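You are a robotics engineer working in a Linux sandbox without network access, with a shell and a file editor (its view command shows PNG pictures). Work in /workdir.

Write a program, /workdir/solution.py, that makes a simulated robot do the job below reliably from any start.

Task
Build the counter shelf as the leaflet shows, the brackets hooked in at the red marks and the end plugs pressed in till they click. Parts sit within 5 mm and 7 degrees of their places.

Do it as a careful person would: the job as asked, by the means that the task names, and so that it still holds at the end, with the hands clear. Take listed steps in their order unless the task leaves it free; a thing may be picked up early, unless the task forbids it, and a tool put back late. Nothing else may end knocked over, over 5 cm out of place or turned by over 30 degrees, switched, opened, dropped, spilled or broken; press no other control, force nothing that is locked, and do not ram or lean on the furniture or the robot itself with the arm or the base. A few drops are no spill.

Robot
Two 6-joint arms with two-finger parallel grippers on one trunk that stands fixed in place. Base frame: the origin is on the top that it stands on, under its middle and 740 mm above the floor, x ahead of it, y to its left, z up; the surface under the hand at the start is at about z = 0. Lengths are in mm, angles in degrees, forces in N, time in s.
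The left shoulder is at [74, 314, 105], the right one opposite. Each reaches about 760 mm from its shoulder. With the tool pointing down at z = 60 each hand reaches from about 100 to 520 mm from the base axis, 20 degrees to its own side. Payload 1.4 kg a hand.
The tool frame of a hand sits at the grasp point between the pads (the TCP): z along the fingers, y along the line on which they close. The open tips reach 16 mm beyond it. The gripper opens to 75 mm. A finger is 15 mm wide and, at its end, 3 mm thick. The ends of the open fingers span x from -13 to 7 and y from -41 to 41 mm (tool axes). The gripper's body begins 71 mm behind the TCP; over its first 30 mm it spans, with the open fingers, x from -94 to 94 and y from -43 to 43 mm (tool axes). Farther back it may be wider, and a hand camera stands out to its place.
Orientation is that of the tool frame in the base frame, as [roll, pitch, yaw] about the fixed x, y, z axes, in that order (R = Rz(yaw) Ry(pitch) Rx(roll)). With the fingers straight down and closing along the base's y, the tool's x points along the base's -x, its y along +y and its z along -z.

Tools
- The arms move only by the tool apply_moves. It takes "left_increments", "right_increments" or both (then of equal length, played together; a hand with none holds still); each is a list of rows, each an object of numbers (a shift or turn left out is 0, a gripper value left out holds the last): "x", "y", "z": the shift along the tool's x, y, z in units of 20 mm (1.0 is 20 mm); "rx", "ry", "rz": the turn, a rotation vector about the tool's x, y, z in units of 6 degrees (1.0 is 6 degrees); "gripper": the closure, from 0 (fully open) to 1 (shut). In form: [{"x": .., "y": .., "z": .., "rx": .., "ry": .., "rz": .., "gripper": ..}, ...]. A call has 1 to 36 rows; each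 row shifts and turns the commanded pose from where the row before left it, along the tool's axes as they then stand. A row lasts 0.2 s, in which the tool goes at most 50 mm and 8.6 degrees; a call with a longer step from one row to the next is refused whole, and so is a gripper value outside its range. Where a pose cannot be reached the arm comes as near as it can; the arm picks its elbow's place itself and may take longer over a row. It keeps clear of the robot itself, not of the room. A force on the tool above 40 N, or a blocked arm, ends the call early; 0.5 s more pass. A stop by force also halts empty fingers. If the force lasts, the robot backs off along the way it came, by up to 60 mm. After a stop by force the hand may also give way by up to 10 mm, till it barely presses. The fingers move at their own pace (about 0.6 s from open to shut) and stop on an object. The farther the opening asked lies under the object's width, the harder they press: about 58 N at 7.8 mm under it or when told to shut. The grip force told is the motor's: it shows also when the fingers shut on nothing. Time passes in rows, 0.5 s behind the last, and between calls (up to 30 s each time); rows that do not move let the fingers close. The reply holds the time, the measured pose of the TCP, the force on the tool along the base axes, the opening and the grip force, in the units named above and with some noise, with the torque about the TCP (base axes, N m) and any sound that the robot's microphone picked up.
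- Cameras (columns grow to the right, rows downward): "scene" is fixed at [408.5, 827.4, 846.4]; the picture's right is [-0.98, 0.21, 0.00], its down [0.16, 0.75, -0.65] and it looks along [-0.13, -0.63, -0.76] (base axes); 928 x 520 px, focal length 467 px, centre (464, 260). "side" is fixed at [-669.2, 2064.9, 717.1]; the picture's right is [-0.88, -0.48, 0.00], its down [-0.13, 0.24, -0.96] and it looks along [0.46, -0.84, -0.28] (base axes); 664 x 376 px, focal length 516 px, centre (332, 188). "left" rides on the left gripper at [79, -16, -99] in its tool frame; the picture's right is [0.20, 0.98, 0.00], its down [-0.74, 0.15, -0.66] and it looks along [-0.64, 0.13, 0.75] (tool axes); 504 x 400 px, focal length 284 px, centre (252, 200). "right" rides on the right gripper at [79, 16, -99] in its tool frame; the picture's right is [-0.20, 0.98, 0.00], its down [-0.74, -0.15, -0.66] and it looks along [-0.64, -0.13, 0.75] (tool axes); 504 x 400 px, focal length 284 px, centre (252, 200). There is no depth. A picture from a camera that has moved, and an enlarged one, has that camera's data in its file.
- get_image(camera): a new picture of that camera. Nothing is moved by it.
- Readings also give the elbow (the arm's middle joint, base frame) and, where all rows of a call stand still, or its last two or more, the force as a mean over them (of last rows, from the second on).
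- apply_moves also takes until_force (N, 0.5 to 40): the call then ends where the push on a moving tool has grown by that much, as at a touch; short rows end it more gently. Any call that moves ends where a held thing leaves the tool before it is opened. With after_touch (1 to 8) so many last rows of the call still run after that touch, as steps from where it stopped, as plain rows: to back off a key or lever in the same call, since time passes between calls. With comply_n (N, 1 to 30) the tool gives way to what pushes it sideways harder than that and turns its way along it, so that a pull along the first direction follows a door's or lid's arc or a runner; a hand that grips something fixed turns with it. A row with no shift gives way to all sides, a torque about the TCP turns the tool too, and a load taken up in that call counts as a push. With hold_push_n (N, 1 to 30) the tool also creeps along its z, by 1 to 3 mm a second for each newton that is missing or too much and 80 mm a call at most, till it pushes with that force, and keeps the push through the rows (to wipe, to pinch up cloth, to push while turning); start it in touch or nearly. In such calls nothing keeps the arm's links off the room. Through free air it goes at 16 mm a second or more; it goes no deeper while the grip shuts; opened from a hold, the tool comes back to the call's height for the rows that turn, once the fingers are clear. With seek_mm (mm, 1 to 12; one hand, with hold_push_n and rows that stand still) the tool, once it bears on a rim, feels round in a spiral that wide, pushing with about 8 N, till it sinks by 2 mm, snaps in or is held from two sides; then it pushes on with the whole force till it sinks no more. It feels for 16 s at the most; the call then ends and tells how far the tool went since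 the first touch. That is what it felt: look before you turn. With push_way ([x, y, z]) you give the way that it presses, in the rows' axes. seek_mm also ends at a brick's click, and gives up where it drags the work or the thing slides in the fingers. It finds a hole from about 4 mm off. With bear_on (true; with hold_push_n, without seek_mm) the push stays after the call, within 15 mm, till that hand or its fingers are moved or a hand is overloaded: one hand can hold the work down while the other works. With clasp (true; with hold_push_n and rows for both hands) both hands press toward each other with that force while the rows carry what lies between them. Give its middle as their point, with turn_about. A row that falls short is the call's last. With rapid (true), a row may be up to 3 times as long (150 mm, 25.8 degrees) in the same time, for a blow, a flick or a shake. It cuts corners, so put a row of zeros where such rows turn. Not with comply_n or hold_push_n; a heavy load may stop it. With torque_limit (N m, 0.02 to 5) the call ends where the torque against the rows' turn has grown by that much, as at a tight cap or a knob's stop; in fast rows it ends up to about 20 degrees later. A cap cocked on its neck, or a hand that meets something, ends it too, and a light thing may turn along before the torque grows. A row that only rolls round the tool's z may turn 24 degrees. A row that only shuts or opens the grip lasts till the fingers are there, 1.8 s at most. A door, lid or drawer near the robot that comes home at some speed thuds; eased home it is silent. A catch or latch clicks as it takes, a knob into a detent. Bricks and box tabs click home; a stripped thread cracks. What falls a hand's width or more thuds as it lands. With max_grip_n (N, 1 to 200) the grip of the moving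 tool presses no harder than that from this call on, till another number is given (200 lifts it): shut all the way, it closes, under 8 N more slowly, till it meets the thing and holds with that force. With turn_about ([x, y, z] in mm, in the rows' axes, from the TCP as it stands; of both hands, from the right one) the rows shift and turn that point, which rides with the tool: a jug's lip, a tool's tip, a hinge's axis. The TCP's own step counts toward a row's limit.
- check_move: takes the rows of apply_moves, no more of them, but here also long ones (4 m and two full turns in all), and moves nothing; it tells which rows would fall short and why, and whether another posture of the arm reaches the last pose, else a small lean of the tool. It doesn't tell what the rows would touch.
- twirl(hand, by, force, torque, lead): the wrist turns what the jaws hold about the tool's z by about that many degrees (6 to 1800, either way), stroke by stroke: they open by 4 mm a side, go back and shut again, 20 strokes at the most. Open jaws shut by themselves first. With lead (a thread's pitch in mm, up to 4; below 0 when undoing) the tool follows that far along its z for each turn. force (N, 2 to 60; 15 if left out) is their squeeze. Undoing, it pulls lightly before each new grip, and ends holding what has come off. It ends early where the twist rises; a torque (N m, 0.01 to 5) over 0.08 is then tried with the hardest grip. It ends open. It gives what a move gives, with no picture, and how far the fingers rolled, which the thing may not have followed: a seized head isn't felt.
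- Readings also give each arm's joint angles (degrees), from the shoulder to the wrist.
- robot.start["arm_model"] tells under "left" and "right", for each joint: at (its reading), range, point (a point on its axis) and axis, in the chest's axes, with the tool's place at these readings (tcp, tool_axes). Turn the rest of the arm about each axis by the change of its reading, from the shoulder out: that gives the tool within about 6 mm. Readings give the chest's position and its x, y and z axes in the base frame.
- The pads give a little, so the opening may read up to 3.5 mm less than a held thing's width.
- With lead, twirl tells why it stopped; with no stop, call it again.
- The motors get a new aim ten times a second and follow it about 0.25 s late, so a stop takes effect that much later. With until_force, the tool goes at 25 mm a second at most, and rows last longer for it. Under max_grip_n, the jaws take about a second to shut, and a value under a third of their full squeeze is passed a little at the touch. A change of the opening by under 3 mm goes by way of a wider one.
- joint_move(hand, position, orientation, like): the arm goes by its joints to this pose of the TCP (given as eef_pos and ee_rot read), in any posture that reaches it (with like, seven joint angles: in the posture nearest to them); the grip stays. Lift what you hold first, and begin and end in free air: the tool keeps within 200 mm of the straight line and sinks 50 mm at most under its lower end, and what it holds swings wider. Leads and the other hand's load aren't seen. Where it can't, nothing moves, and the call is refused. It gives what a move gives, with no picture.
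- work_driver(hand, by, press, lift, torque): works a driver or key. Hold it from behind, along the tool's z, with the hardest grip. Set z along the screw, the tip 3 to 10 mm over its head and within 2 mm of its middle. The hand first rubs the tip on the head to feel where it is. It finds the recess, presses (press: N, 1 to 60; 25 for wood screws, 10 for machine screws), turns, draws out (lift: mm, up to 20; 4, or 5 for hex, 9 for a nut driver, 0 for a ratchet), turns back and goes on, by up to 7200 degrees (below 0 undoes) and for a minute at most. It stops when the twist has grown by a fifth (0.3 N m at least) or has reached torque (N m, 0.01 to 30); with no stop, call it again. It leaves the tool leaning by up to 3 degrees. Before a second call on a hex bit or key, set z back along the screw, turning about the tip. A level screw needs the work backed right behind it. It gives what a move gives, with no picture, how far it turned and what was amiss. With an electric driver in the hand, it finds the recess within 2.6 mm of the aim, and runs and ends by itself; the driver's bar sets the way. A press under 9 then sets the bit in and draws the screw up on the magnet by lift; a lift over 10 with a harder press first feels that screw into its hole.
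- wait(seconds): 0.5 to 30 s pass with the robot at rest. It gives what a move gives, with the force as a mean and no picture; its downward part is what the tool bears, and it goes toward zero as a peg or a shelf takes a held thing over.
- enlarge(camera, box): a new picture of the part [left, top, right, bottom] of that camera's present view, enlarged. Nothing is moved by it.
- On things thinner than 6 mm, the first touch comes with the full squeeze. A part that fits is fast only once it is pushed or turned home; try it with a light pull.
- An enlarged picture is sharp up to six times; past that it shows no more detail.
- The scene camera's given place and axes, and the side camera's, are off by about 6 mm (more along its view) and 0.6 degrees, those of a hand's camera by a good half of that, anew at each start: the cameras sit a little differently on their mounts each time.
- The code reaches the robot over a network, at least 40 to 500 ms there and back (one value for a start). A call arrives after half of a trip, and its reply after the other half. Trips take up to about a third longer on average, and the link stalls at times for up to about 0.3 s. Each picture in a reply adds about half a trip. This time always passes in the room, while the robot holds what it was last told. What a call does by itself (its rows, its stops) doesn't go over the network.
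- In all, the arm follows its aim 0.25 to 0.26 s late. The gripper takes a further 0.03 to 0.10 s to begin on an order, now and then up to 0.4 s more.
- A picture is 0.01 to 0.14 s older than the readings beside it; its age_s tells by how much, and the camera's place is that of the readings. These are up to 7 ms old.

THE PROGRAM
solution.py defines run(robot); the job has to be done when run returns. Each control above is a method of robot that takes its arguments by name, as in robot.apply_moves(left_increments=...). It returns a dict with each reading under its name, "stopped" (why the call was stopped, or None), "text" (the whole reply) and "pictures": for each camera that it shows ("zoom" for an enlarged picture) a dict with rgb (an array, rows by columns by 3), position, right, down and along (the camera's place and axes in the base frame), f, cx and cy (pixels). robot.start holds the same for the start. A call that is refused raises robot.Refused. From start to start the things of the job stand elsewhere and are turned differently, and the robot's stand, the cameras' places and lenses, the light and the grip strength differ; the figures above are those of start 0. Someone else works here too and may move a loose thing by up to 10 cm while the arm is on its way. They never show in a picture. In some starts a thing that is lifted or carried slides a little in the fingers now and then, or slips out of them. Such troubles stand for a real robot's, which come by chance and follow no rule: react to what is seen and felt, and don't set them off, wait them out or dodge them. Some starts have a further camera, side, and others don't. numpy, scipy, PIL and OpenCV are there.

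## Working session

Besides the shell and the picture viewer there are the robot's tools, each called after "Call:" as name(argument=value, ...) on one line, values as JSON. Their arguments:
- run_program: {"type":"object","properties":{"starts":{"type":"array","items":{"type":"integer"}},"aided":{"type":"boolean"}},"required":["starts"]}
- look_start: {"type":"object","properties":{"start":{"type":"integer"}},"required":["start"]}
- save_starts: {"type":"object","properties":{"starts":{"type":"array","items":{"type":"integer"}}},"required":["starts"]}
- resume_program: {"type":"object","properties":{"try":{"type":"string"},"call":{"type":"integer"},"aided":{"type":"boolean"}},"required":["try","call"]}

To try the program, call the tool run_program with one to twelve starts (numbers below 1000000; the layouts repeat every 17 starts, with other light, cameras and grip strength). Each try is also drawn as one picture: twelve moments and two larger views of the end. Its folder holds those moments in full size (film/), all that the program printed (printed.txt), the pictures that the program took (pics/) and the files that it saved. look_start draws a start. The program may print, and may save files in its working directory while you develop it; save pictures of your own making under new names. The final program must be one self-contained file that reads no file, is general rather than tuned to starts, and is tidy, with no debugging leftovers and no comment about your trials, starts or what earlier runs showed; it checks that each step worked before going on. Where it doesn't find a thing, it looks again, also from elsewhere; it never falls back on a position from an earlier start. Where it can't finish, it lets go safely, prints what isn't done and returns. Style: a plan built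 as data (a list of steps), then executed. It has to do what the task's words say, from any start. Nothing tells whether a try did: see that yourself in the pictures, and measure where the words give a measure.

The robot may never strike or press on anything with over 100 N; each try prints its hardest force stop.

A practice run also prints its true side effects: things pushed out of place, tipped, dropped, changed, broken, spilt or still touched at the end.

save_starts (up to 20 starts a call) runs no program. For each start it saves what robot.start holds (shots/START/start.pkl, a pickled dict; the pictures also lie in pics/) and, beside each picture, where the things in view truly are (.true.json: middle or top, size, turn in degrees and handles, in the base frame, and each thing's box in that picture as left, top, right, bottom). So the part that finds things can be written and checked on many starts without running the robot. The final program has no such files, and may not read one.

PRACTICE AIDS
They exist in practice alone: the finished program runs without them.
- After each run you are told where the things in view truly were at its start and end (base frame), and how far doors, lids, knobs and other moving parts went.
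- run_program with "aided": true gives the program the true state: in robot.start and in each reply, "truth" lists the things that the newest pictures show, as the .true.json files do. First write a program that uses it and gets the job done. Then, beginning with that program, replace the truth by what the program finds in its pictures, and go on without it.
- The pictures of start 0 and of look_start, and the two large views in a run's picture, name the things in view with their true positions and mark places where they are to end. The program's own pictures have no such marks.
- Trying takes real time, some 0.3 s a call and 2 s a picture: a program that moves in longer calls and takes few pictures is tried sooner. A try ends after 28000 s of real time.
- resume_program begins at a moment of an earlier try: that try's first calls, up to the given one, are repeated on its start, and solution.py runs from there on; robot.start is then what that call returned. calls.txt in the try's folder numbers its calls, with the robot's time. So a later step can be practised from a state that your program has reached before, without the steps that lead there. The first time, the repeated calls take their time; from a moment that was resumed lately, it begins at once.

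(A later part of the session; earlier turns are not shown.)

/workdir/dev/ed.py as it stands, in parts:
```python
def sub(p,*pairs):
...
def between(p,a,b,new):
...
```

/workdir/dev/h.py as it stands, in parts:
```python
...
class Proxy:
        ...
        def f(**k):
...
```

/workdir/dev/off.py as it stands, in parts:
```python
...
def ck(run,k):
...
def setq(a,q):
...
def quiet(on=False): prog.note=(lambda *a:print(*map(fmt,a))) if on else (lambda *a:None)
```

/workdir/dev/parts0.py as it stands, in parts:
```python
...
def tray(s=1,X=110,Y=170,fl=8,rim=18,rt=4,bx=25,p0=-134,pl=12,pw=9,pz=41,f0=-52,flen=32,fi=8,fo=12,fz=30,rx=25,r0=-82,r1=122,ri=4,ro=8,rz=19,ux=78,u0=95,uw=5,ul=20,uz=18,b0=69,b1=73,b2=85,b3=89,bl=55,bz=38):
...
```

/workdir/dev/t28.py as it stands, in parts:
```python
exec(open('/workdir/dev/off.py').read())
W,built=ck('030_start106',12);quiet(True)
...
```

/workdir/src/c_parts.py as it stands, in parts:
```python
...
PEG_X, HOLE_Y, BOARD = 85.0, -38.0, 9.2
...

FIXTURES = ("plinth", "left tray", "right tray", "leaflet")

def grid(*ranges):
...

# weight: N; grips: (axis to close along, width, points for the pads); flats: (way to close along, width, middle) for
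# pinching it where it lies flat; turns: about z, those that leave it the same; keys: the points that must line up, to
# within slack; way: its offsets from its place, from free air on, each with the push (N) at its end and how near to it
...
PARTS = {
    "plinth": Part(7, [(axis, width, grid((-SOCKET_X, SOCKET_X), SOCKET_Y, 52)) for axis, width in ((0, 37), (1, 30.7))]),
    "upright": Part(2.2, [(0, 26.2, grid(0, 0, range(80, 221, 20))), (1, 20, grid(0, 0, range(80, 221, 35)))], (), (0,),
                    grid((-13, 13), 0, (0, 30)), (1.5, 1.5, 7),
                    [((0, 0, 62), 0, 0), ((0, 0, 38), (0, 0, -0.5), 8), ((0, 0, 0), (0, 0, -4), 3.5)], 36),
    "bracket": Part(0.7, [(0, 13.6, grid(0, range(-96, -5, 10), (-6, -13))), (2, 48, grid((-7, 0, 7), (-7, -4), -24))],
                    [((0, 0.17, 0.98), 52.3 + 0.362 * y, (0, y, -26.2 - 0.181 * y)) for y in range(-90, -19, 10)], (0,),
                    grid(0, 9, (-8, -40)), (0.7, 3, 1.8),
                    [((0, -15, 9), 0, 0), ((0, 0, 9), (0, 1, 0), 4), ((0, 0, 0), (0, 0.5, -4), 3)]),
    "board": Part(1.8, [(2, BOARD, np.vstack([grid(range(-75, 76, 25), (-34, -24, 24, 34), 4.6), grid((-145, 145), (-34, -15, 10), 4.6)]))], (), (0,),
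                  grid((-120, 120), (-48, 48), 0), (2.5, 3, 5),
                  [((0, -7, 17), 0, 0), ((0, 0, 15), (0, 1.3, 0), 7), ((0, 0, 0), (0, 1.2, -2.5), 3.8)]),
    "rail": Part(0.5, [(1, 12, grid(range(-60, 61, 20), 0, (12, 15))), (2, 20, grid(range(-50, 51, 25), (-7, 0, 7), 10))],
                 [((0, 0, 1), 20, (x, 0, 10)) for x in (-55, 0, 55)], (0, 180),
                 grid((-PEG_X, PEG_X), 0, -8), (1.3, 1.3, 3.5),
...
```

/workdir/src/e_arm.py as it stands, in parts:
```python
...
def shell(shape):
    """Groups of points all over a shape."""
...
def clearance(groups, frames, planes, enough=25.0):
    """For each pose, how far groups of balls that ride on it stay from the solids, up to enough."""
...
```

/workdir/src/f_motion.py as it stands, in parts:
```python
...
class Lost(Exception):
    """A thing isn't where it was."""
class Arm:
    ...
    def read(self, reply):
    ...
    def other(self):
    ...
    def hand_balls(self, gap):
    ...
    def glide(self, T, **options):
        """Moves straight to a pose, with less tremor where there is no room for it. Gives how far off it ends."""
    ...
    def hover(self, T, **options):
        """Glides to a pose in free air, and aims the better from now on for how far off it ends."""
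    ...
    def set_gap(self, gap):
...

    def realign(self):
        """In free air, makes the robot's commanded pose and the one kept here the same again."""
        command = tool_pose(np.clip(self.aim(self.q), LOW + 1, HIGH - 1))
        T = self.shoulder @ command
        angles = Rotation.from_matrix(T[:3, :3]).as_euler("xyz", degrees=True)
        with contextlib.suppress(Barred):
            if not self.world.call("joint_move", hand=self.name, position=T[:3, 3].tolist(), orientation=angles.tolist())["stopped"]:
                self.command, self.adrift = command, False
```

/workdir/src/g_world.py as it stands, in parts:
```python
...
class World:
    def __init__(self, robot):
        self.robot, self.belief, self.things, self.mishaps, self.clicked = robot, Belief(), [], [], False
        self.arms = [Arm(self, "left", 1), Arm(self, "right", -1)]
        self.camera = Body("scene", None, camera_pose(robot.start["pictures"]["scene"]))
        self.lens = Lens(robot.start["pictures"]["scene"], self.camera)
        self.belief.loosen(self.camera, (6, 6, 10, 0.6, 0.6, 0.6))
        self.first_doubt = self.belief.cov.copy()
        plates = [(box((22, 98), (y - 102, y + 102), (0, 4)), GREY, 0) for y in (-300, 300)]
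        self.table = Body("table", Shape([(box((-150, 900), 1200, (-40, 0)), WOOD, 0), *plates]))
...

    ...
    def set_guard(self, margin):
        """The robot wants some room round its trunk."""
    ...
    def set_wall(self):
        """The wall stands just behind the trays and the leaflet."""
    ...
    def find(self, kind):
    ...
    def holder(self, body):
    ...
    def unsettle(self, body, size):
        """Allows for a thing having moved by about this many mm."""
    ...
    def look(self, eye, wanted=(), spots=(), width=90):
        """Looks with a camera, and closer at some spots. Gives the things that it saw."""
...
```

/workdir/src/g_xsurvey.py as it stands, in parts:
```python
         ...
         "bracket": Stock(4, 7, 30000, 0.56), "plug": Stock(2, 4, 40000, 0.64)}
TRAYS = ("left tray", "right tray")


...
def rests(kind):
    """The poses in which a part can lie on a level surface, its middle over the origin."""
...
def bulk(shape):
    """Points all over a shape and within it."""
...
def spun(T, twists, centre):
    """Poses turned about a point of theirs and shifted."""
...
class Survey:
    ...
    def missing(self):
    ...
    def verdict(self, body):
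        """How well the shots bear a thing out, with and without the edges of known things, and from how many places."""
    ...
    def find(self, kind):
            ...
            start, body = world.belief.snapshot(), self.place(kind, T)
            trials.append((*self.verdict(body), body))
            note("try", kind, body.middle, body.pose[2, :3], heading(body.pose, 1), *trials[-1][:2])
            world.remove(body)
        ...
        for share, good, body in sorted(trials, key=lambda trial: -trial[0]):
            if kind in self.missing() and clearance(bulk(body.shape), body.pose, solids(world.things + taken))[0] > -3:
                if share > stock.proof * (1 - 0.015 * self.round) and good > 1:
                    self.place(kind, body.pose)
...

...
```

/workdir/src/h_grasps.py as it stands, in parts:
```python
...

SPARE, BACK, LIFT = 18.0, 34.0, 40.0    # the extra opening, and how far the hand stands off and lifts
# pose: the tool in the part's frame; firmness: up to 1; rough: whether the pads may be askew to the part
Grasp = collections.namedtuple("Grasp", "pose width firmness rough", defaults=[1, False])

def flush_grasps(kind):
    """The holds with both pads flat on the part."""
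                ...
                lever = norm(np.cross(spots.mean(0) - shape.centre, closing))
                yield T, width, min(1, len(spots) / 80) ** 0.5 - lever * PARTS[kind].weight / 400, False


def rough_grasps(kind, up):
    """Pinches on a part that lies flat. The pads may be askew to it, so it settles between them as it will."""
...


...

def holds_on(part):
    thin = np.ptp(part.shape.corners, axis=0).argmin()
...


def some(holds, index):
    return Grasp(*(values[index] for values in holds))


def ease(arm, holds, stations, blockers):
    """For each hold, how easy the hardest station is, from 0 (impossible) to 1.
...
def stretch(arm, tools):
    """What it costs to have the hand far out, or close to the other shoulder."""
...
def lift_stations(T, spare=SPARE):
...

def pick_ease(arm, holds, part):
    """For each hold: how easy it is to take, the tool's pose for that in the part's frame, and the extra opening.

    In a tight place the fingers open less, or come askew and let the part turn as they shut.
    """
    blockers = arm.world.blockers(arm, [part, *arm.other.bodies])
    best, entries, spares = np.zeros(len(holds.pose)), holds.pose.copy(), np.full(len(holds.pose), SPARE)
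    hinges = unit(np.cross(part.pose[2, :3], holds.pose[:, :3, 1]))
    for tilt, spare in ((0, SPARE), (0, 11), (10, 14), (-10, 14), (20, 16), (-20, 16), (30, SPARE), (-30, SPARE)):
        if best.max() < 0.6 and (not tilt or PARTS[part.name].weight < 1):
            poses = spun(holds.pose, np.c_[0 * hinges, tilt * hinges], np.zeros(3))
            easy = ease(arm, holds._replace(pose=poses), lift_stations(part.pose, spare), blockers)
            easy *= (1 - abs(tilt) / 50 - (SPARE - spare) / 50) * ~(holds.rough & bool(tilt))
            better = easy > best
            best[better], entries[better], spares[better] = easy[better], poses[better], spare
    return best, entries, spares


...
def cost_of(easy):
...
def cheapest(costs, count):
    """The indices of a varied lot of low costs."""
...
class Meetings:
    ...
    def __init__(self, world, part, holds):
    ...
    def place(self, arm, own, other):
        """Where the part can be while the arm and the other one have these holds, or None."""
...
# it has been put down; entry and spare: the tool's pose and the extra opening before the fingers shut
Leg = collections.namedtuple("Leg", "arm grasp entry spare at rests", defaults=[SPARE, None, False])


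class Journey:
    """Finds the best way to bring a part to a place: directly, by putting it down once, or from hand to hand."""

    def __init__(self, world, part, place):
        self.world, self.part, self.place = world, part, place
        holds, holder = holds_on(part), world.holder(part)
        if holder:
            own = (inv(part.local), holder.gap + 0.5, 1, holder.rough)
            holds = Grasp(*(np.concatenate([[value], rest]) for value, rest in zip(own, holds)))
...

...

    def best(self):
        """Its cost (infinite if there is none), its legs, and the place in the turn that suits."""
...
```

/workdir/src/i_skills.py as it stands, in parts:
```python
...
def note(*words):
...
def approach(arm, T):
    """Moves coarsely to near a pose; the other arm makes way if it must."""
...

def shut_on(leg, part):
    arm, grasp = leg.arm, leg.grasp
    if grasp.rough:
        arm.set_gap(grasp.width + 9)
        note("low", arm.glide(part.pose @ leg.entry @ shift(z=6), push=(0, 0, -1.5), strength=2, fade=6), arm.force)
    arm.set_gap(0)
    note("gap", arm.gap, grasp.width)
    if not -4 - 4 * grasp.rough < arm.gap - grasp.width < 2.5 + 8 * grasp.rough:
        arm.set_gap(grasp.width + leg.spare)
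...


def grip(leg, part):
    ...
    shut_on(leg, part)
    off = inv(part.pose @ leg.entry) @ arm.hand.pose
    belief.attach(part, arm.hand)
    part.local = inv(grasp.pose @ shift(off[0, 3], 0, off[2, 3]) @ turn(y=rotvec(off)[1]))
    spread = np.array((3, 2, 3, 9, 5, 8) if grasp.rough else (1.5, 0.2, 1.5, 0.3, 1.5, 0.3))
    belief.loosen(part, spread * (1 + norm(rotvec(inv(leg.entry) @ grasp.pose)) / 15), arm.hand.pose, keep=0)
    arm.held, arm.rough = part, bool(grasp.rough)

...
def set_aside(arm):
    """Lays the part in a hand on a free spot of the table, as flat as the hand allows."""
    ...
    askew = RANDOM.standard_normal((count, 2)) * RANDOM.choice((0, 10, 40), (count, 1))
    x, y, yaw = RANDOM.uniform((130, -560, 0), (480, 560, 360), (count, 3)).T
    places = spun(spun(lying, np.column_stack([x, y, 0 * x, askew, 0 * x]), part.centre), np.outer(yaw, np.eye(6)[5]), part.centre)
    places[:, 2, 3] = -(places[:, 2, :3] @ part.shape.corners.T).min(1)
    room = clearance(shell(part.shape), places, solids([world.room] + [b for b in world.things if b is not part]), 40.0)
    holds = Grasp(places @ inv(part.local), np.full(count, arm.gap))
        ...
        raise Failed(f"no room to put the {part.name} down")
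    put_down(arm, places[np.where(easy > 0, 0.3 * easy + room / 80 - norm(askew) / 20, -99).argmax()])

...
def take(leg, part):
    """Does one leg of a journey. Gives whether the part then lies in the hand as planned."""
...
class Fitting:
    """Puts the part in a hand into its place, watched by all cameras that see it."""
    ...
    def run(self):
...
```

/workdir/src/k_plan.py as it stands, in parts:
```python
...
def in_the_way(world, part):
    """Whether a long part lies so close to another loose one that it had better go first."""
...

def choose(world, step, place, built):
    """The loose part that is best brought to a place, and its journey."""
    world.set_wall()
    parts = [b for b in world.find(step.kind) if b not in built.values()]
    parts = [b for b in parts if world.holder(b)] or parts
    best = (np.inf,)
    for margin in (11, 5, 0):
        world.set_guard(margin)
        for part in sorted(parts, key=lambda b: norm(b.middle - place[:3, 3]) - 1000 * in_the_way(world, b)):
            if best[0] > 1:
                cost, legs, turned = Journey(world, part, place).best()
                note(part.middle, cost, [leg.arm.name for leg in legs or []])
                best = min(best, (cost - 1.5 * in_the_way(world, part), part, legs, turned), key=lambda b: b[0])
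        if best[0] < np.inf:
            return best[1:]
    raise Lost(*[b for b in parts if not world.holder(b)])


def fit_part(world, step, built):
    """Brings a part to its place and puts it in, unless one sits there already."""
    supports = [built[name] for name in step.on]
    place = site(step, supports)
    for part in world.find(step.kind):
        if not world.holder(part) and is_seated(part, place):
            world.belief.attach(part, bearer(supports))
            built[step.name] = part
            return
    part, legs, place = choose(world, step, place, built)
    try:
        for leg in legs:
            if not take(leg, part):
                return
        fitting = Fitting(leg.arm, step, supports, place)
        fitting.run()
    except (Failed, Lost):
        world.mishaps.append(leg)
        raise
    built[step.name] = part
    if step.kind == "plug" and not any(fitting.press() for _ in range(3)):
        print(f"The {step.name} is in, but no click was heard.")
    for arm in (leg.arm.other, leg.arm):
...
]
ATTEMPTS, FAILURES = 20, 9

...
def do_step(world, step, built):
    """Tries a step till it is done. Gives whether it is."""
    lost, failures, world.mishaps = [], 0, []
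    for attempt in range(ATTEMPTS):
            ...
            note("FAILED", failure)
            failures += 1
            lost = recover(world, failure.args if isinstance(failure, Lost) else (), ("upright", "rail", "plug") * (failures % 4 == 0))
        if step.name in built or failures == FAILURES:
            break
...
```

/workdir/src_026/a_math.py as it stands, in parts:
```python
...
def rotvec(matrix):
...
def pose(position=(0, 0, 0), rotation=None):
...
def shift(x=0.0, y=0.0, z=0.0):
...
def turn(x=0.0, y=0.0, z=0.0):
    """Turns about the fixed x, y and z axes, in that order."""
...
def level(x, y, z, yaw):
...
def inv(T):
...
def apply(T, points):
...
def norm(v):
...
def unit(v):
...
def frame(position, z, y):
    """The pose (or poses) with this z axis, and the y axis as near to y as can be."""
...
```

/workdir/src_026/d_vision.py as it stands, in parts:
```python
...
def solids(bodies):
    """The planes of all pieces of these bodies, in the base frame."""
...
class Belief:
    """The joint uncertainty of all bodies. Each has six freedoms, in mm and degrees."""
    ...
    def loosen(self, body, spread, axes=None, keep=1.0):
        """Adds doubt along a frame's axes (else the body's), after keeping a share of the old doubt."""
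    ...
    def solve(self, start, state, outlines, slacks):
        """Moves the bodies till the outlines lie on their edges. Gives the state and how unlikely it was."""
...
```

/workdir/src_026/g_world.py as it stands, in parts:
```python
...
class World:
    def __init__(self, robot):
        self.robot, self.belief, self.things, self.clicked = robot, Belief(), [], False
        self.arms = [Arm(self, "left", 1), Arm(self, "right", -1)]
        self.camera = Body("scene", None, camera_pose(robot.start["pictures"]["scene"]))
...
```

```bash
cd /workdir; sed -n 260,432p src/d_vision.py; sed -n 20,112p src/a_math.py | grep -v '^$' | head -90
```

```text
        return points, normals, (odds * offsets).sum(1) / (total + 1e-9), total / (total + 0.12), spread

    def evidence(self, slack=None):
        """The information on the body's screw against the camera, and the pull of the edges (None: as expected)."""
        if slack is None:
            (points, _, normals, spread), offset, sure = self.lines(), 0 * self.weight, np.where(self.crease, 0.4, 0.8)
        else:
            points, normals, offset, sure, spread = self.match(slack)
        A = np.einsum("ij,ijk->ik", normals, self.view.flow(points))
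        weighted = A.T * (sure * self.weight / spread ** 2)
        return weighted @ A, weighted @ offset

    def colour_share(self):
        if not len(self.skin):
            return 1.0
        pixels = self.view.project(apply(self.body.pose, self.skin))[0]
        value, within = self.view.lookup(self.view.colour, self.colour, pixels)
        return float(value[within].mean()) / 255 if within.any() else 1.0


def support(outlines):
    """The share of the outlines that lies on edges, lessened where the colours are wrong."""
    outlines = [o for o in outlines if len(o.point)]
    if not outlines:
        return 0.0
    weights = [o.weight * np.where(o.crease, 0.6, 1) for o in outlines]
    return float(sum((w @ o.match(0)[3]) / 0.89 * min(1, 0.3 + o.colour_share()) for w, o in zip(weights, outlines))
                 / sum(w.sum() for w in weights))


class Belief:
    """The joint uncertainty of all bodies. Each has six freedoms, in mm and degrees."""

    def __init__(self):
        self.bodies, self.cov = [], np.zeros((0, 0))

    def own(self, body):
        k = 6 * self.bodies.index(body)
        return slice(k, k + 6)

    def loosen(self, body, spread, axes=None, keep=1.0):
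        """Adds doubt along a frame's axes (else the body's), after keeping a share of the old doubt."""
        if body not in self.bodies:
            self.bodies.append(body)
            self.cov = np.pad(self.cov, (0, 6))
        own = self.own(body)
        root = np.eye(6) if axes is None else np.linalg.solve(body.screws(), screws(axes))
        root = root * np.repeat(spread, 6 // len(spread))
        self.cov[own] *= keep
        self.cov[:, own] *= keep
        self.cov[own, own] += root @ root.T

    def forget(self, body):
        if body in self.bodies:
            self.cov = np.delete(np.delete(self.cov, self.own(body), 0), self.own(body), 1)
            self.bodies.remove(body)

    def screws(self, body, base):
        """How a body moves against a base body, or the room, with all the freedoms."""
        S = np.zeros((6, len(self.cov)))
        own, other = set(body.chain()), set(base.chain() if base else [])
        for link in (own ^ other).intersection(self.bodies):
            S[:, self.own(link)] = link.screws() * (1 if link in own else -1)
        return S

    def attach(self, body, parent):
        A = np.eye(len(self.cov))
        A[self.own(body)] = np.linalg.solve(body.screws(), self.screws(body, parent))
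        self.cov = A @ self.cov @ A.T
        T, body.parent = body.pose, parent
        body.pose = T

    def doubt(self, body, base=None, points=None):
        """The largest spread (mm) of a body's corners, or of some points, against a base body."""
        J = sway(apply(body.pose, body.shape.corners[::3] if points is None else points)) @ self.screws(body, base)
        return float(np.sqrt(((J @ self.cov) * J).sum((1, 2)).max()))

    def spreads(self, body, base, points):
        """The largest spread of a body's points against a base body, along each of the body's axes."""
        J = body.pose[:3, :3].T @ sway(apply(body.pose, points)) @ self.screws(body, base)
        return np.sqrt(((J @ self.cov) * J).sum(2).max(0))

    def snapshot(self):
        return [b.setting for b in self.bodies], self.cov.copy()

    def restore(self, snapshot, state=None):
        settings, self.cov = snapshot[0], snapshot[1].copy()
        state = np.zeros(len(self.cov)) if state is None else state
        for body, setting, twist in zip(self.bodies, settings, state.reshape(-1, 6)):
            body.displace(setting, twist)

    def solve(self, start, state, outlines, slacks):
        """Moves the bodies till the outlines lie on their edges. Gives the state and how unlikely it was."""
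        prior = start[1]
        for slack in slacks:
            info, pull = np.zeros_like(prior), np.zeros(len(prior))
            for outline in outlines:
                S = self.screws(outline.body, outline.view.camera)
                H, g = outline.evidence(slack)
                info, pull = info + S.T @ H @ S, pull + S.T @ g
            gain = np.linalg.inv(np.eye(len(prior)) + info @ prior)
            stress = gain @ (pull + info @ state)
            state, cov = prior @ stress, prior @ gain
            self.restore((start[0], (cov + cov.T) / 2), state)
        return state, float(stress @ state)

    def guesses(self, outlines, count, tries):
        """The best few distinct states from a search, coarse to fine, through what is still in doubt."""
        view = outlines[0].view
        root = np.linalg.cholesky(self.cov + 1e-6 * np.eye(len(self.cov)))
        lines = [o.lines() for o in outlines]
        skins = [apply(o.body.pose, o.skin) for o in outlines]
        pixels = np.vstack([line[1] for line in lines] + [view.project(s)[0] for s in skins])
        S = [self.screws(o.body, view.camera) @ root for o in outlines]
        J = np.vstack([view.flow(p) @ s for p, s in zip([line[0] for line in lines] + skins, S * 2)])
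        normals = np.vstack([line[2] for line in lines])
        layer = np.round(np.arctan2(normals[:, 1], normals[:, 0]) * BINS / np.pi).astype(int) % BINS
        weight = np.concatenate([o.weight * np.where(o.crease, 0.6, 1) for o in outlines])
        colour = np.concatenate([o.colour for o in outlines])
        n = len(layer)
        _, size, axes = np.linalg.svd(J.reshape(-1, len(root)) / np.sqrt(len(J)), full_matrices=False)
        size, axes = size[:7][size[:7] > 0.7], axes[:7][size[:7] > 0.7]
        if not len(size) or size[0] < 1.5:
            return [np.zeros(len(root))]
        moves = (J @ axes.T).reshape(-1, len(size)).T.astype(np.float32)
        weight = (weight / weight.sum()).astype(np.float32)
        tint = np.where(colour >= RED, 3, 1).astype(np.float32)
        reach = 2.0
        while np.prod(np.maximum(1, 3.5 * size / reach)) > tries:
            reach *= 1.15
        tries = int(min(tries, 300 + 30 * np.prod(np.maximum(1, size))))
        trial = np.vstack([np.zeros(len(size)), 1.25 * RANDOM.standard_normal((tries, len(size)))])
        while True:
            score = -0.004 * (trial ** 2).sum(1)
            for k in range(0, len(trial), 1000):
                at = (trial[k:k + 1000].astype(np.float32) @ moves).reshape(-1, len(pixels), 2) + pixels.astype(np.float32)
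                score[k:k + 1000] += view.agreement(at[:, :n], layer, weight, at[:, n:], colour, tint, reach)
            order = np.argsort(-score)[:600]
            last = reach <= 2
            kept = trial[order[:1]]
            for candidate in trial[order]:
                if len(kept) < (count if last else 24) and norm((kept - candidate) * size).min() > (6 if last else 0.8 * reach):
                    kept = np.vstack([kept, candidate])
            if last:
                return [root @ axes.T @ k for k in kept]
            noise = RANDOM.standard_normal((len(kept), tries // 64, len(size))) * np.minimum(0.5 * reach / size, 0.6)
            trial = np.vstack([kept, (kept[:, None] + noise).reshape(-1, len(size))])
            reach *= 0.68

    def fit(self, view, bodies, scene, least=0.4, evidence=1.5, tries=4000, count=3):
        """Fits the bodies to a view. Gives the outlines of those that it bears out; the others play no part."""
        def outlines(some, most, border=3):
            blockers = screens(scene)
            return [o for o in (Outline(view, b, blockers, most, border) for b in some) if len(o.point) > 3]

        start, best = self.snapshot(), (-np.inf,)
        rough = outlines(bodies, max(40, 180 // max(1, len(bodies))), -25)
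        for state in self.guesses(rough, count, tries) if rough else []:
            self.restore(start, state)
            for reach, slacks in ((9, (3, 3, 2)), (5, (1.5, 1, 0.5, 0))):
                fine = outlines([o.body for o in rough], 260)
                for outline in fine:
                    outline.collect(reach)
                state, strain = self.solve(start, state, fine, slacks)
            if sum(o.weight.sum() for o in fine) > evidence:
                best = max(best, (support(fine) - 0.003 * strain, state, fine), key=lambda b: b[0])
        if best[0] < 0.6 * least:
            self.restore(start)
            return []
        self.restore(start, best[1])
        good = [o for o in best[2] if support([o]) > least]
        self.solve(start, best[1], good, (0,))
        return good
def rot(vector):
    """The rotation matrix of a rotation vector."""
    return cv2.Rodrigues(np.radians(np.asarray(vector, float)))[0]
def rotvec(matrix):
    return np.degrees(Rotation.from_matrix(matrix[..., :3, :3]).as_rotvec())
def pose(position=(0, 0, 0), rotation=None):
    T = np.eye(4)
    T[:3, 3] = position
    if rotation is not None:
        T[:3, :3] = rotation
    return T
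def shift(x=0.0, y=0.0, z=0.0):
    return pose((x, y, z))
def turn(x=0.0, y=0.0, z=0.0):
    """Turns about the fixed x, y and z axes, in that order."""
    return pose(rotation=rot((0, 0, z)) @ rot((0, y, 0)) @ rot((x, 0, 0)))
def level(x, y, z, yaw):
    return shift(x, y, z) @ turn(z=yaw)
def inv(T):
    return pose(-T[:3, :3].T @ T[:3, 3], T[:3, :3].T)
def apply(T, points):
    return np.asarray(points, float) @ T[:3, :3].T + T[:3, 3]
def norm(v):
    return np.linalg.norm(v, axis=-1)
def unit(v):
    v = np.asarray(v, float)
    return v / (norm(v)[..., None] + 1e-12)
def frame(position, z, y):
    """The pose (or poses) with this z axis, and the y axis as near to y as can be."""
    z = unit(z)
    x = unit(np.cross(y, z))
    T = np.tile(np.eye(4), (*x.shape[:-1], 1, 1))
    T[..., :3, 0], T[..., :3, 1], T[..., :3, 2], T[..., :3, 3] = x, np.cross(z, x), z, position
    return T
def nudged(T, twist, pivot):
    """T turned by twist[3:] about the pivot and shifted by twist[:3]."""
    R = rot(twist[3:])
    return pose(pivot + twist[:3] - R @ pivot, R) @ T
def difference(A, B, point=(0, 0, 0)):
    """The shift of a point of A, and the turn, that bring A to B."""
    return np.r_[apply(B, point) - apply(A, point), rotvec(B[:3, :3] @ A[:3, :3].T)]
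def blend(A, B, share):
    return nudged(A, share * difference(A, B), A[:3, 3])
def screws(T):
    """For shifts along and turns about a frame's axes: the shift at the base's origin, and the turn (6 x 6)."""
    S = np.zeros((6, 6))
    S[:3, :3] = S[3:, 3:] = T[:3, :3]
    S[:3, 3:] = np.radians(np.cross(T[:3, 3], T[:3, :3].T)).T
    return S
def sway(points):
    """How points move with a screw (points x 3 x 6)."""
    turned = np.radians(np.cross(np.eye(3), points[:, None])).transpose(0, 2, 1)
    return np.concatenate([np.broadcast_to(np.eye(3), turned.shape), turned], 2)
def heading(T, axis=0):
    return np.degrees(np.arctan2(T[1, axis], T[0, axis]))
def wrap(angle):
    return (angle + 180) % 360 - 180
```

```bash
cd /workdir; cp -r src src_030; cat > dev/e31.py <<'E'
exec(open('/workdir/dev/ed.py').read())
sub('h_grasps.py',
'''# pose: the tool in the part's frame; firmness: up to 1; rough: whether the pads may be askew to the part
Grasp = collections.namedtuple("Grasp", "pose width firmness rough", defaults=[1, False])''',
'''# pose: the tool in the part's frame; firmness: up to 1; rough: whether the part settles between the pads as it will;
# entry: the tool before the fingers shut; gape: more opening, for a finger that slides in under the part
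Grasp = collections.namedtuple("Grasp", "pose width firmness rough entry gape", defaults=[1, False, None, 0])''',
"- lever * PARTS[kind].weight / 400, False\n","- lever * PARTS[kind].weight / 400, False, T, 0\n")
between('h_grasps.py','def rough_grasps','def holds_on','''def pinches(kind, up):
    """Rough holds from above on a part that lies flat."""
    for (axis, width, middle, height), flip, twist, lean, rock in itertools.product(
            PARTS[kind].flats, (1, -1), (0, -10, 10), range(-45, 46, 15), range(-24, 25, 8)):
        T = frame(middle, -up, rot(twist * up) @ np.multiply(flip, axis)) @ turn(x=rock) @ turn(y=lean) @ shift(z=-12)
        lowest = (apply(T, grid((-7, 7), (-width / 2 - SPARE / 2 - 3, width / 2 + SPARE / 2 + 3), 16)) @ up).min()
        overlap = height * np.cos(np.radians(rock)) - 1 - width * np.sin(np.radians(abs(rock)))
        if overlap > 2.5:
            T = shift(*up * (up @ middle + 4 - height / 2 - lowest)) @ T
            yield T, width, overlap / 12 - 0.7 - (abs(lean) + 2 * abs(twist) + width) / 150, True, T, 0


def scoops(up):
    """Rough holds on a board that lies flat: one finger slides in under a long edge, and lifts it on shutting."""
    for x, side, swing, pitch, flip in itertools.product(range(-72, 73, 18), (1, -1), range(-36, 37, 12), (14, 19, 25, 32), (1, -1)):
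        edge, inward = np.array([x, 48 * side, BOARD / 2]), rot(swing * up) @ (0, -side, 0)
        steep = frame(edge - up * (BOARD / 2 + 0.6) - inward * (4 + abs(swing) / 8), inward - np.tan(np.radians(pitch)) * up, flip * up)
        firmness = -0.1 - abs(x) / 200 - abs(swing) / 100
        yield frame(edge, inward, flip * up) @ shift(z=-5), BOARD, firmness, True, steep @ shift(y=37.5 * flip, z=-16), 75


@functools.cache
def grasps(kind, up=None):
    """The holds on a kind of part, as arrays; with the rough ones if it lies flat with this direction of its own up."""
    rough = [*pinches(kind, np.array(up)), *(scoops(np.array(up)) if kind == "board" else ())] if up else []
    return Grasp(*map(np.array, zip(*flush_grasps(kind), *rough)))


''')
sub('h_grasps.py',
"holds.pose.copy(), np.full(len(holds.pose), SPARE)\n","holds.entry.copy(), np.full(len(holds.pose), SPARE)\n",
"def pick_ease(arm, holds, part):","def pick_ease(arm, holds, part, give=0):",
'''    In a tight place the fingers open less, or come askew and let the part turn as they shut.
    """
    blockers = arm.world.blockers(arm, [part, *arm.other.bodies])
''','''    In a tight place the fingers open less, or come askew and let the part turn as they shut; give: the mm by which
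    they may brush a tray.
    """
    trays = [b for b in arm.world.things if b.name in TRAYS]
    blockers = np.vstack([arm.world.blockers(arm, [part, *trays, *arm.other.bodies]), solids(trays) + (0, 0, 0, give)])
''',
"((0, SPARE), (0, 11), (10, 14),","((0, SPARE), (0, 11), (0, 7), (10, 14),",
"poses = spun(holds.pose, np.c_","poses = spun(holds.entry, np.c_",
"holds._replace(pose=poses), lift_stations","holds._replace(pose=poses, width=holds.width + holds.gape), lift_stations",
"(1 - abs(tilt) / 50 - (SPARE - spare) / 50)","(1 - abs(tilt) / 50 - (SPARE - spare) ** 2 / 300)",
"    return best, entries, spares\n","    return best, entries, spares + holds.gape\n",
"    def __init__(self, world, part, place):\n        self.world, self.part, self.place","    def __init__(self, world, part, place, give=0):\n        self.world, self.part, self.place",
"holder.gap + 0.5, 1, holder.rough)","holder.gap + 0.5, 1, holder.rough, inv(part.local), 0)",
"pick_ease(arm, holds, part)\n","pick_ease(arm, holds, part, give)\n",
)
sub('c_parts.py',
"flats: (way to close along, width, middle) for\n# pinching it where it lies flat;","flats: (way to close along, width, middle, height) for\n# pinching it where it lies flat;",
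"(0, y, -26.2 - 0.181 * y)) for y in range(-90, -19, 10)]","(0, y, -26.2 - 0.181 * y), 13.6) for y in range(-90, -19, 10)]",
"grid((-145, 145), (-34, -15, 10), 4.6)]))], (), (0,),","grid((-145, 145), (-34, -15, 10), 4.6)]))],\n                  [((0, 1, 0), 56, (x, 1, -3), 6) for x in (-106, 106)], (0,),",
"20, (x, 0, 10)) for x","20, (x, 0, 10), 12) for x",
'FIXTURES = ("plinth", "left tray", "right tray", "leaflet")','TRAYS = ("left tray", "right tray")\nFIXTURES = ("plinth", *TRAYS, "leaflet")')
sub('g_xsurvey.py','TRAYS = ("left tray", "right tray")\n','')
E
python3 dev/e31.py; grep -n "hinges\|up @ middle" src/h_grasps.py | head
```

```text
38:            T = shift(*up * (up @ middle + 4 - height / 2 - lowest)) @ T
115:    hinges = unit(np.cross(part.pose[2, :3], holds.pose[:, :3, 1]))
118:            poses = spun(holds.entry, np.c_[0 * hinges, tilt * hinges], np.zeros(3))
```

```bash
cd /workdir; cat > dev/e32.py <<'E'
exec(open('/workdir/dev/ed.py').read())
sub('h_grasps.py',
"        if overlap > 2.5:\n","        if overlap > 2.5 and up @ (middle - SHAPES[kind].centre) > -1:\n")
between('h_grasps.py','def holds_on','def some(','''def flat_side(part):
    """The direction of its own that a part has up if it lies flat, else None."""
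    thin = np.ptp(part.shape.corners, axis=0).argmin()
    return tuple(np.sign(part.pose[2, thin]) * np.eye(3)[thin]) if abs(part.pose[2, thin]) > 0.85 and part.parent is None else None


def holds_on(part):
    return grasps(part.name, flat_side(part)) if PARTS[part.name].flats and flat_side(part) else grasps(part.name)


''')
sub('h_grasps.py',
'''defaults=[SPARE, None, False])

''','''defaults=[SPARE, None, False])
# taking: the cost of the first leg alone; place: where the part goes, in the turn that suits; None to set it aside
Trip = collections.namedtuple("Trip", "cost taking part legs place", defaults=[(), None])

''',
"def __init__(self, world, part, place, give=0):","def __init__(self, world, part, place):",
"pick_ease(arm, holds, part, give)\n","pick_ease(arm, holds, part, np.clip(world.setbacks - 2, 0, 4))\n")
between('h_grasps.py','    def best(self):',None,'''    def aside(self, arm):
        yield self.starts[arm].min() + ASIDE, [(arm, self.starts[arm].argmin())]

    def best(self):
        """The cheapest trip; its cost is infinite if there is none."""
        cost, legs = np.inf, None
        for way, enough in ((self.direct, 1.4), (self.by_table, 1.8), (self.across, 2.9), (self.there_and_back, ASIDE), (self.aside, np.inf)):
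            cost, legs = min([(cost, legs)] + [found for arm in self.world.arms for found in way(arm)], key=lambda f: f[0])
            if cost < enough:
                (arm, k), *later = legs
                taking, plan = self.starts[arm][k], [Leg(arm, some(self.holds, k), *(values[k] for values in self.entries[arm]))]
                for arm, k, *rest in later:
                    plan.append(Leg(arm, some(self.holds, k), self.holds.pose[k], SPARE, *rest))
                return Trip(cost, taking, self.part, plan, self.place @ turn(z=self.turns[arm][k]) if cost < ASIDE else None)
        return Trip(cost, cost, self.part)


class Drags:
    """Ways to draw a part that lies flat in a bad place into the open, under shut fingertips."""

    def __init__(self, world, part):
        self.world, self.part = world, part
        self.blockers = {arm: world.blockers(arm, [part, *arm.other.bodies]) for arm in world.arms}
        others = solids([world.room, world.guard, *(arm.links[0] for arm in world.arms), *(b for b in world.things if b is not part)])
        ways = np.arange(0, 261, 4)[:, None, None] * np.array([turn(z=angle)[:3, 0] for angle in range(0, 360, 5)])
        room = clearance(shell(part.shape), shifts(ways + (0, 0, 2.5)) @ part.pose, others, 30.0).reshape(ways.shape[:2])
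        free = (np.minimum.accumulate(room) > min(room[0, 0], 1) - 1) & (norm(ways) > 15)
        index = RANDOM.permutation(free.sum())[:60]
        self.ways = ways[free][index]
        self.costs = np.minimum(self.pick_costs(), 4) + norm(self.ways) / 800 if len(index) else np.zeros(0)

    def pick_costs(self):
        """What it would cost to take the part after each of the ways."""
        part, holds, costs = self.part, holds_on(self.part), []
        weakness = 0.7 * (1 - holds.firmness) + norm(rotvec(np.linalg.solve(holds.entry, holds.pose))) / 25
        for arm in self.world.arms:
            clear = clearance(arm.hand_balls(75), part.pose @ holds.entry, solids([self.world.table])) > 0
            index = np.concatenate([cheapest(cost_of(clear & (holds.rough == rough)) + 0.4 * weakness, 40) for rough in (False, True)])
            tools = (shifts(self.ways)[:, None] @ part.pose @ holds.entry[index]).reshape(-1, 4, 4)
            easy = ease(arm, Grasp(tools, np.tile((holds.width + holds.gape)[index], len(self.ways))), lift_stations(np.eye(4)), self.blockers[arm])
            costs.append(((cost_of(easy) + stretch(arm, tools)).reshape(len(self.ways), -1) + weakness[index]).min(1, initial=np.inf))
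        return np.min(costs, 0)

    def best(self, below):
        """The arm, its tool in the part's frame, and the way, for the drag that leaves the cheapest pick; or None."""
        shape, T = self.part.shape, self.part.pose
        tops = shape.skin[shape.skin_normal @ T[2, :3] > 0.8]
        for way in self.ways[cheapest(np.where(self.costs < below, 3 * self.costs, np.inf), 12)]:
            ahead = shape.skin.mean(0) + 0.15 * np.ptp(shape.corners, axis=0) * (unit(way) @ T[:3, :3])
            spot = apply(T, tops[norm(tops - ahead).argmin()])
            tools = frame(spot, RANDOM.normal((0, 0, -1), (0.5, 0.5, 0), (500, 3)), RANDOM.standard_normal((500, 3))) @ shift(z=-16)
            stations = [(shift(*share * way), 0, back) for share, back in ((0, BACK), (0, 0), (0.33, 0), (0.67, 0), (1, 0), (1, BACK))]
            costs = np.array([cost_of(ease(arm, Grasp(tools, np.zeros(500)), stations, self.blockers[arm])) + stretch(arm, tools) + tools[:, 2, 2]
                              for arm in self.world.arms])
            if costs.min() < np.inf:
                side, k = np.unravel_index(costs.argmin(), costs.shape)
                return self.world.arms[side], inv(T) @ tools[k], way
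''')
sub('h_grasps.py',"SPARE, BACK, LIFT = 18.0, 34.0, 40.0    # the extra opening, and how far the hand stands off and lifts\n",
"SPARE, BACK, LIFT = 18.0, 34.0, 40.0    # the extra opening, and how far the hand stands off and lifts\nASIDE = 20.0                            # the cost of having to lay a part down somehow and start afresh\n",
"        index = RANDOM.permutation(free.sum())[:60]\n        self.ways = ways[free][index]\n        self.costs = np.minimum(self.pick_costs(), 4) + norm(self.ways) / 800 if len(index) else np.zeros(0)",
"        index = cheapest(-room[free] / 120, 60)\n        self.ways = ways[free][index]\n        self.costs = np.minimum(self.pick_costs(), 4) + norm(self.ways) / 800 - room[free][index] / 300 if len(index) else np.zeros(0)")
sub('a_math.py','def turn(x=0.0','''def shifts(vectors):
    T = np.tile(np.eye(4), (np.size(vectors) // 3, 1, 1))
    T[:, :3, 3] = np.reshape(vectors, (-1, 3))
    return T


def turn(x=0.0''')
sub('g_world.py',"self.things, self.mishaps, self.clicked = robot, Belief(), [], [], False","self.things, self.clicked = robot, Belief(), [], False\n        self.mishaps, self.setbacks = [], 0    # in the present step: the legs that went wrong, and all fresh starts")
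sub('i_skills.py',
'''    if grasp.rough:
        arm.set_gap(grasp.width + 9)
''','''    if grasp.gape:
        rub(arm, shift(z=-3) @ part.pose @ leg.entry, 22 * (part.pose @ grasp.pose)[:3, 2], 1.5)
    elif grasp.rough:
        arm.set_gap(grasp.width + 9)
''',
'''def shut_on(leg, part):''','''def rub(arm, T, way, force):
    """Sets the fingertips down at a pose and draws them along a way, bearing down."""
    push = np.array([0, 0, -force])
    note("low", arm.glide(T, push=push, pace=2, strength=2, fade=4), arm.force)
    try:
        arm.carrying = push + 0.4 * force * unit(way)
        note("rub", arm.glide(shift(*way) @ T, strength=1.5, fade=4), arm.force)
    finally:
        arm.carrying = np.zeros(3)


def drag(part, arm, tool, way):
    note("drag", arm.name, (part.pose @ tool)[:3, 2], part.middle, way)
    arm.pinch_air()
    approach(arm, shift(z=25) @ part.pose @ tool)
    arm.world.unsettle(part, 2)
    arm.world.look(arm, [part])
    arm.hover(shift(z=12) @ part.pose @ tool)
    rub(arm, part.pose @ tool, way, 4.0)
    part.pose = shift(*way) @ part.pose
    arm.glide(arm.hand.pose @ shift(z=-BACK), pace=4, strength=2, fade=4)


def shut_on(leg, part):''',
"    off = inv(part.pose @ leg.entry) @ arm.hand.pose\n","    off = np.eye(4) if grasp.gape else inv(part.pose @ leg.entry) @ arm.hand.pose\n",
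'''    spread = np.array((3, 2, 3, 9, 5, 8) if grasp.rough else (1.5, 0.2, 1.5, 0.3, 1.5, 0.3))
    belief.loosen(part, spread * (1 + norm(rotvec(inv(leg.entry) @ grasp.pose)) / 15), arm.hand.pose, keep=0)
''','''    spread = np.array((1.5, 0.2, 1.5, 0.3, 1.5, 0.3)) * (1 + norm(rotvec(inv(leg.entry) @ grasp.pose)) / 15)
    belief.loosen(part, (3, 0.3, 4, 2, 4, 1) if grasp.gape else (3, 2, 3, 9, 5, 8) if grasp.rough else spread, arm.hand.pose, keep=0)
''',
"        arm.set_gap(0)\n        arm.shut = False\n","        arm.pinch_air()\n",
"    places[:, 2, 3] = -(places[:, 2, :3] @ part.shape.corners.T).min(1)\n","    heights = RANDOM.choice((0, 0, 8, 20), count)\n    places[:, 2, 3] = heights - (places[:, 2, :3] @ part.shape.corners.T).min(1)\n",
"0.3 * easy + room / 80 - norm(askew) / 20, -99)","0.3 * easy + room / 80 - norm(askew) / 20 - heights / 10 - stretch(arm, holds.pose), -99)",
"RANDOM.uniform((130, -560, 0), (480, 560, 360), (count, 3)).T","RANDOM.uniform((130, -560, 0), (480, 660, 360), (count, 3)).T")
sub('f_motion.py','''    def realign(self):''','''    def pinch_air(self):
        """Shuts the empty fingers, to press with them."""
        self.set_gap(0)
        self.shut = False

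    def realign(self):''')
between('k_plan.py','def choose(','def fit_part','''def choose(world, step, place, built):
    """The best trip to a place for any of the loose parts."""
    world.set_wall()
    parts = [b for b in world.find(step.kind) if b not in built.values()]
    parts = sorted([b for b in parts if world.holder(b)] or parts, key=lambda b: norm(b.middle - place[:3, 3]) - 1000 * in_the_way(world, b))
    best = Trip(np.inf, np.inf, parts[RANDOM.integers(len(parts))])
    for margin in (11, 5, 0):
        if best.cost > ASIDE - 2:
            world.set_guard(margin)
            for part in parts:
                if best.cost > 1:
                    trip = Journey(world, part, place).best()
                    note(part.middle, trip.cost, trip.taking, [leg.arm.name for leg in trip.legs])
                    best = min(best, trip._replace(cost=trip.cost - 1.5 * in_the_way(world, part)), key=lambda t: t.cost)
    return best


def fetch(world, trip):
    """Gets a part into the hand that is to fit it, and gives whether it lies there as planned.

    A part that is hard to take is first drawn into the open, and one that can't be brought to its place is set aside.
    """
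    part = trip.part
    drawing = trip.taking > 1.5 and flat_side(part) and Drags(world, part).best(trip.taking - 0.5)
    if drawing:
        drag(part, *drawing)
    if drawing or not trip.legs:
        raise Lost(part)
    for leg in trip.legs:
        world.mishaps.append(leg)
        planned = take(leg, part)
        world.mishaps.pop()
        if not planned:
            return False
    if trip.place is None:
        set_aside(leg.arm)
        raise Lost(part)
    return True


''')
between('k_plan.py',"    part, legs, place = choose","    if step.kind == \"plug\"",'''    trip = choose(world, step, place, built)
    if not fetch(world, trip):
        return
    leg = trip.legs[-1]
    world.mishaps.append(leg)
    fitting = Fitting(leg.arm, step, supports, trip.place)
    fitting.run()
    built[step.name] = trip.part
''')
sub('k_plan.py',"ATTEMPTS, FAILURES = 20, 9","ATTEMPTS, SETBACKS = 30, 14",
"    lost, failures, world.mishaps = [], 0, []","    lost, world.setbacks, world.mishaps = [], 0, []",
"            failures += 1\n","            world.setbacks += 1\n","(failures % 4 == 0)","(world.setbacks % 4 == 0)","failures == FAILURES","world.setbacks == SETBACKS")
sub('g_xsurvey.py',
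"            if kind in self.missing() and clearance(bulk(body.shape), body.pose, solids(world.things + taken))[0] > -3:\n",
"            others = solids([b for b in world.things + taken if b.name != \"leaflet\"])\n            if kind in self.missing() and clearance(bulk(body.shape), body.pose, others)[0] > -3 - 0.4 * self.round:\n",
"            trials.append((*self.verdict(body), body))\n",
"            share, good = self.verdict(body)\n            afloat = clearance(shell(body.shape), body.pose, solids([world.table, *(b for b in world.things if b is not body)]))[0] > 4.5\n            trials.append((share * (1 - 0.25 * afloat), good, body))\n")
E
python3 dev/e32.py; grep -n "mishaps\|FAILURES" src/*.py dev/fk2.py | cut -c1-140
cat > dev/t29.py <<'E'
exec(open('/workdir/dev/off.py').read())
W,built=ck('030_start102',8);quiet(False);W.setbacks=0;W.set_wall()
for a in W.arms: setq(a,a.rest)
part=[b for b in W.find('board') if b not in built.values()][0]
print([(b.name,b.middle.round()) for b in W.things if b.name in FIXTURES])
rg=np.random.default_rng(3);others=solids([W.room,W.guard,*(a.links[0] for a in W.arms),*(b for b in W.things if b is not part)])
R=rests('board');print([T[2,:3].round(2) for T in R])
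for n in range(24):
    rest=[T for T in R if abs(T[2,2])>.9][n%2]
    while 1:
        x,y,yaw=rg.uniform((100,-600,0),(560,700,360));part.pose=level(x,y,0,yaw)@rest
        if clearance(shell(part.shape),part.pose,others)[0]>1: break
    t=time.time();H=holds_on(part);out=[]
    for a in W.arms:
        e,en,sp=pick_ease(a,H,part);c=cost_of(e)+.7*(1-H.firmness)+stretch(a,part.pose@H.pose)+norm(rotvec(np.linalg.solve(en,H.pose)))/25
        out.append((int((e>0).sum()),round(c.min(),2),int(H.gape[c.argmin()])))
    t1=time.time();D=Drags(W,part);b=D.best(min(o[1] for o in out)-.5)
    print(round(x),round(y),round(yaw%180),'up',part.pose[2,2].round(),out,len(D.ways),D.costs.min(initial=9).round(2),b and (b[0].name,b[2].round()),round(t1-t,1),round(time.time()-t1,1))
E
python3 dev/t29.py
```

```text
src/g_world.py:17:        self.mishaps, self.setbacks = [], 0    # in the present step: the legs that went wrong, and all fresh starts
src/h_grasps.py:218:        holds, mishaps = self.holds, [leg.grasp.pose for leg in self.world.mishaps if leg.arm is arm]
src/h_grasps.py:219:        blame = sum(0.2 + 0.7 * np.exp(-(abs(holds.pose - G) * (1, 1, 1, 0.02)).sum((1, 2)) ** 2) for G in mishaps)
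src/k_plan.py:40:        world.mishaps.append(leg)
src/k_plan.py:42:        world.mishaps.pop()
src/k_plan.py:64:    world.mishaps.append(leg)
src/k_plan.py:142:    lost, world.setbacks, world.mishaps = [], 0, []
[('left tray', array([377., 512.,  20.])), ('right tray', array([ 379., -169.,   21.])), ('leaflet', array([521., 175., 132.])), ('plinth', array([325., 120.,  35.]))]
[array([0., 0., 1.]), array([ 0.,  0., -1.])]
368 -478 156 up 1.0 [(5, np.float64(3.88), 75), (95, np.float64(1.93), 75)] 60 1.85 None 0.5 0.2
456 -561 75 up -1.0 [(0, np.float64(inf), 0), (24, np.float64(1.36), 0)] 60 1.12 None 0.5 0.2
272 -482 58 up 1.0 [(4, np.float64(6.19), 75), (67, np.float64(1.99), 75)] 60 1.91 None 0.1 0.1
270 -490 70 up -1.0 [(0, np.float64(inf), 0), (56, np.float64(1.16), 0)] 60 1.08 None 0.1 0.2
321 -479 17 up 1.0 [(5, np.float64(3.86), 75), (72, np.float64(2.02), 75)] 60 1.88 None 0.0 0.2
368 -464 159 up -1.0 [(0, np.float64(inf), 0), (22, np.float64(1.16), 0)] 60 1.08 None 0.1 0.2
348 -588 23 up 1.0 [(0, np.float64(inf), 0), (189, np.float64(2.06), 75)] 60 1.87 None 0.0 0.1
321 -565 13 up -1.0 [(0, np.float64(inf), 0), (32, np.float64(1.16), 0)] 60 1.14 None 0.0 0.1
518 -572 59 up 1.0 [(0, np.float64(inf), 0), (318, np.float64(1.87), 75)] 60 1.77 None 0.1 0.1
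250 -423 50 up -1.0 [(0, np.float64(inf), 0), (45, np.float64(1.16), 0)] 60 1.09 None 0.2 0.2
444 -517 77 up 1.0 [(0, np.float64(inf), 0), (217, np.float64(1.85), 75)] 60 1.77 None 0.0 0.2
382 -563 121 up -1.0 [(0, np.float64(inf), 0), (26, np.float64(1.16), 0)] 60 1.16 None 0.0 0.1
399 -538 88 up 1.0 [(0, np.float64(inf), 0), (154, np.float64(1.85), 75)] 60 1.77 None 0.0 0.1
506 -440 77 up -1.0 [(0, np.float64(inf), 0), (35, np.float64(1.25), 0)] 60 1.13 None 0.0 0.2
139 -503 34 up 1.0 [(1, np.float64(6.32), 75), (18, np.float64(2.55), 75)] 60 1.97 ('right', array([ 38., -66.,   0.])) 0.0 0.1
130 -528 42 up -1.0 [(0, np.float64(inf), 0), (53, np.float64(1.16), 0)] 60 1.08 None 0.0 0.2
361 -488 112 up 1.0 [(0, np.float64(inf), 0), (104, np.float64(1.93), 75)] 60 1.86 None 0.1 0.1
121 -428 1 up -1.0 [(0, np.float64(inf), 0), (13, np.float64(1.16), 0)] 60 1.11 None 0.2 0.2
189 -597 95 up 1.0 [(0, np.float64(inf), 0), (100, np.float64(2.1), 75)] 60 1.95 None 0.0 0.1
398 -445 180 up -1.0 [(0, np.float64(inf), 0), (24, np.float64(1.16), 0)] 60 1.08 None 0.1 0.2
249 -528 85 up 1.0 [(0, np.float64(inf), 0), (100, np.float64(1.93), 75)] 60 1.91 None 0.1 0.1
131 699 66 up -1.0 [(23, np.float64(1.16), 0), (0, np.float64(inf), 0)] 60 1.08 None 0.0 0.2
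463 -502 14 up 1.0 [(0, np.float64(inf), 0), (226, np.float64(1.85), 75)] 60 1.84 None 0.1 0.1
396 -515 4 up -1.0 [(0, np.float64(inf), 0), (24, np.float64(1.16), 0)] 60 1.08 None 0.0 0.1
```

```bash
cd /workdir; python3 tab.py $(seq 0 16) 2>/dev/null| grep -v "plug\|rail\|bracket\|board\|upright\|plinth\|leaflet" | cut -c1-70 | grep -v "tray \[[0-9.]*, [0-9]" | paste -s | sed 's/==/\n/g; s/\[.scene.*\] *\[[^a-z]*//; s/shelf parts//g; s/\[220.0[^\t]*//g' | cut -c1-200; python3 dev/mont.py 2 0 0.8 shots/4/pics/000_scene.png shots/5/pics/000_scene.png shots/8/pics/000_scene.png shots/12/pics/000_scene.png
```

```text
 0 
```

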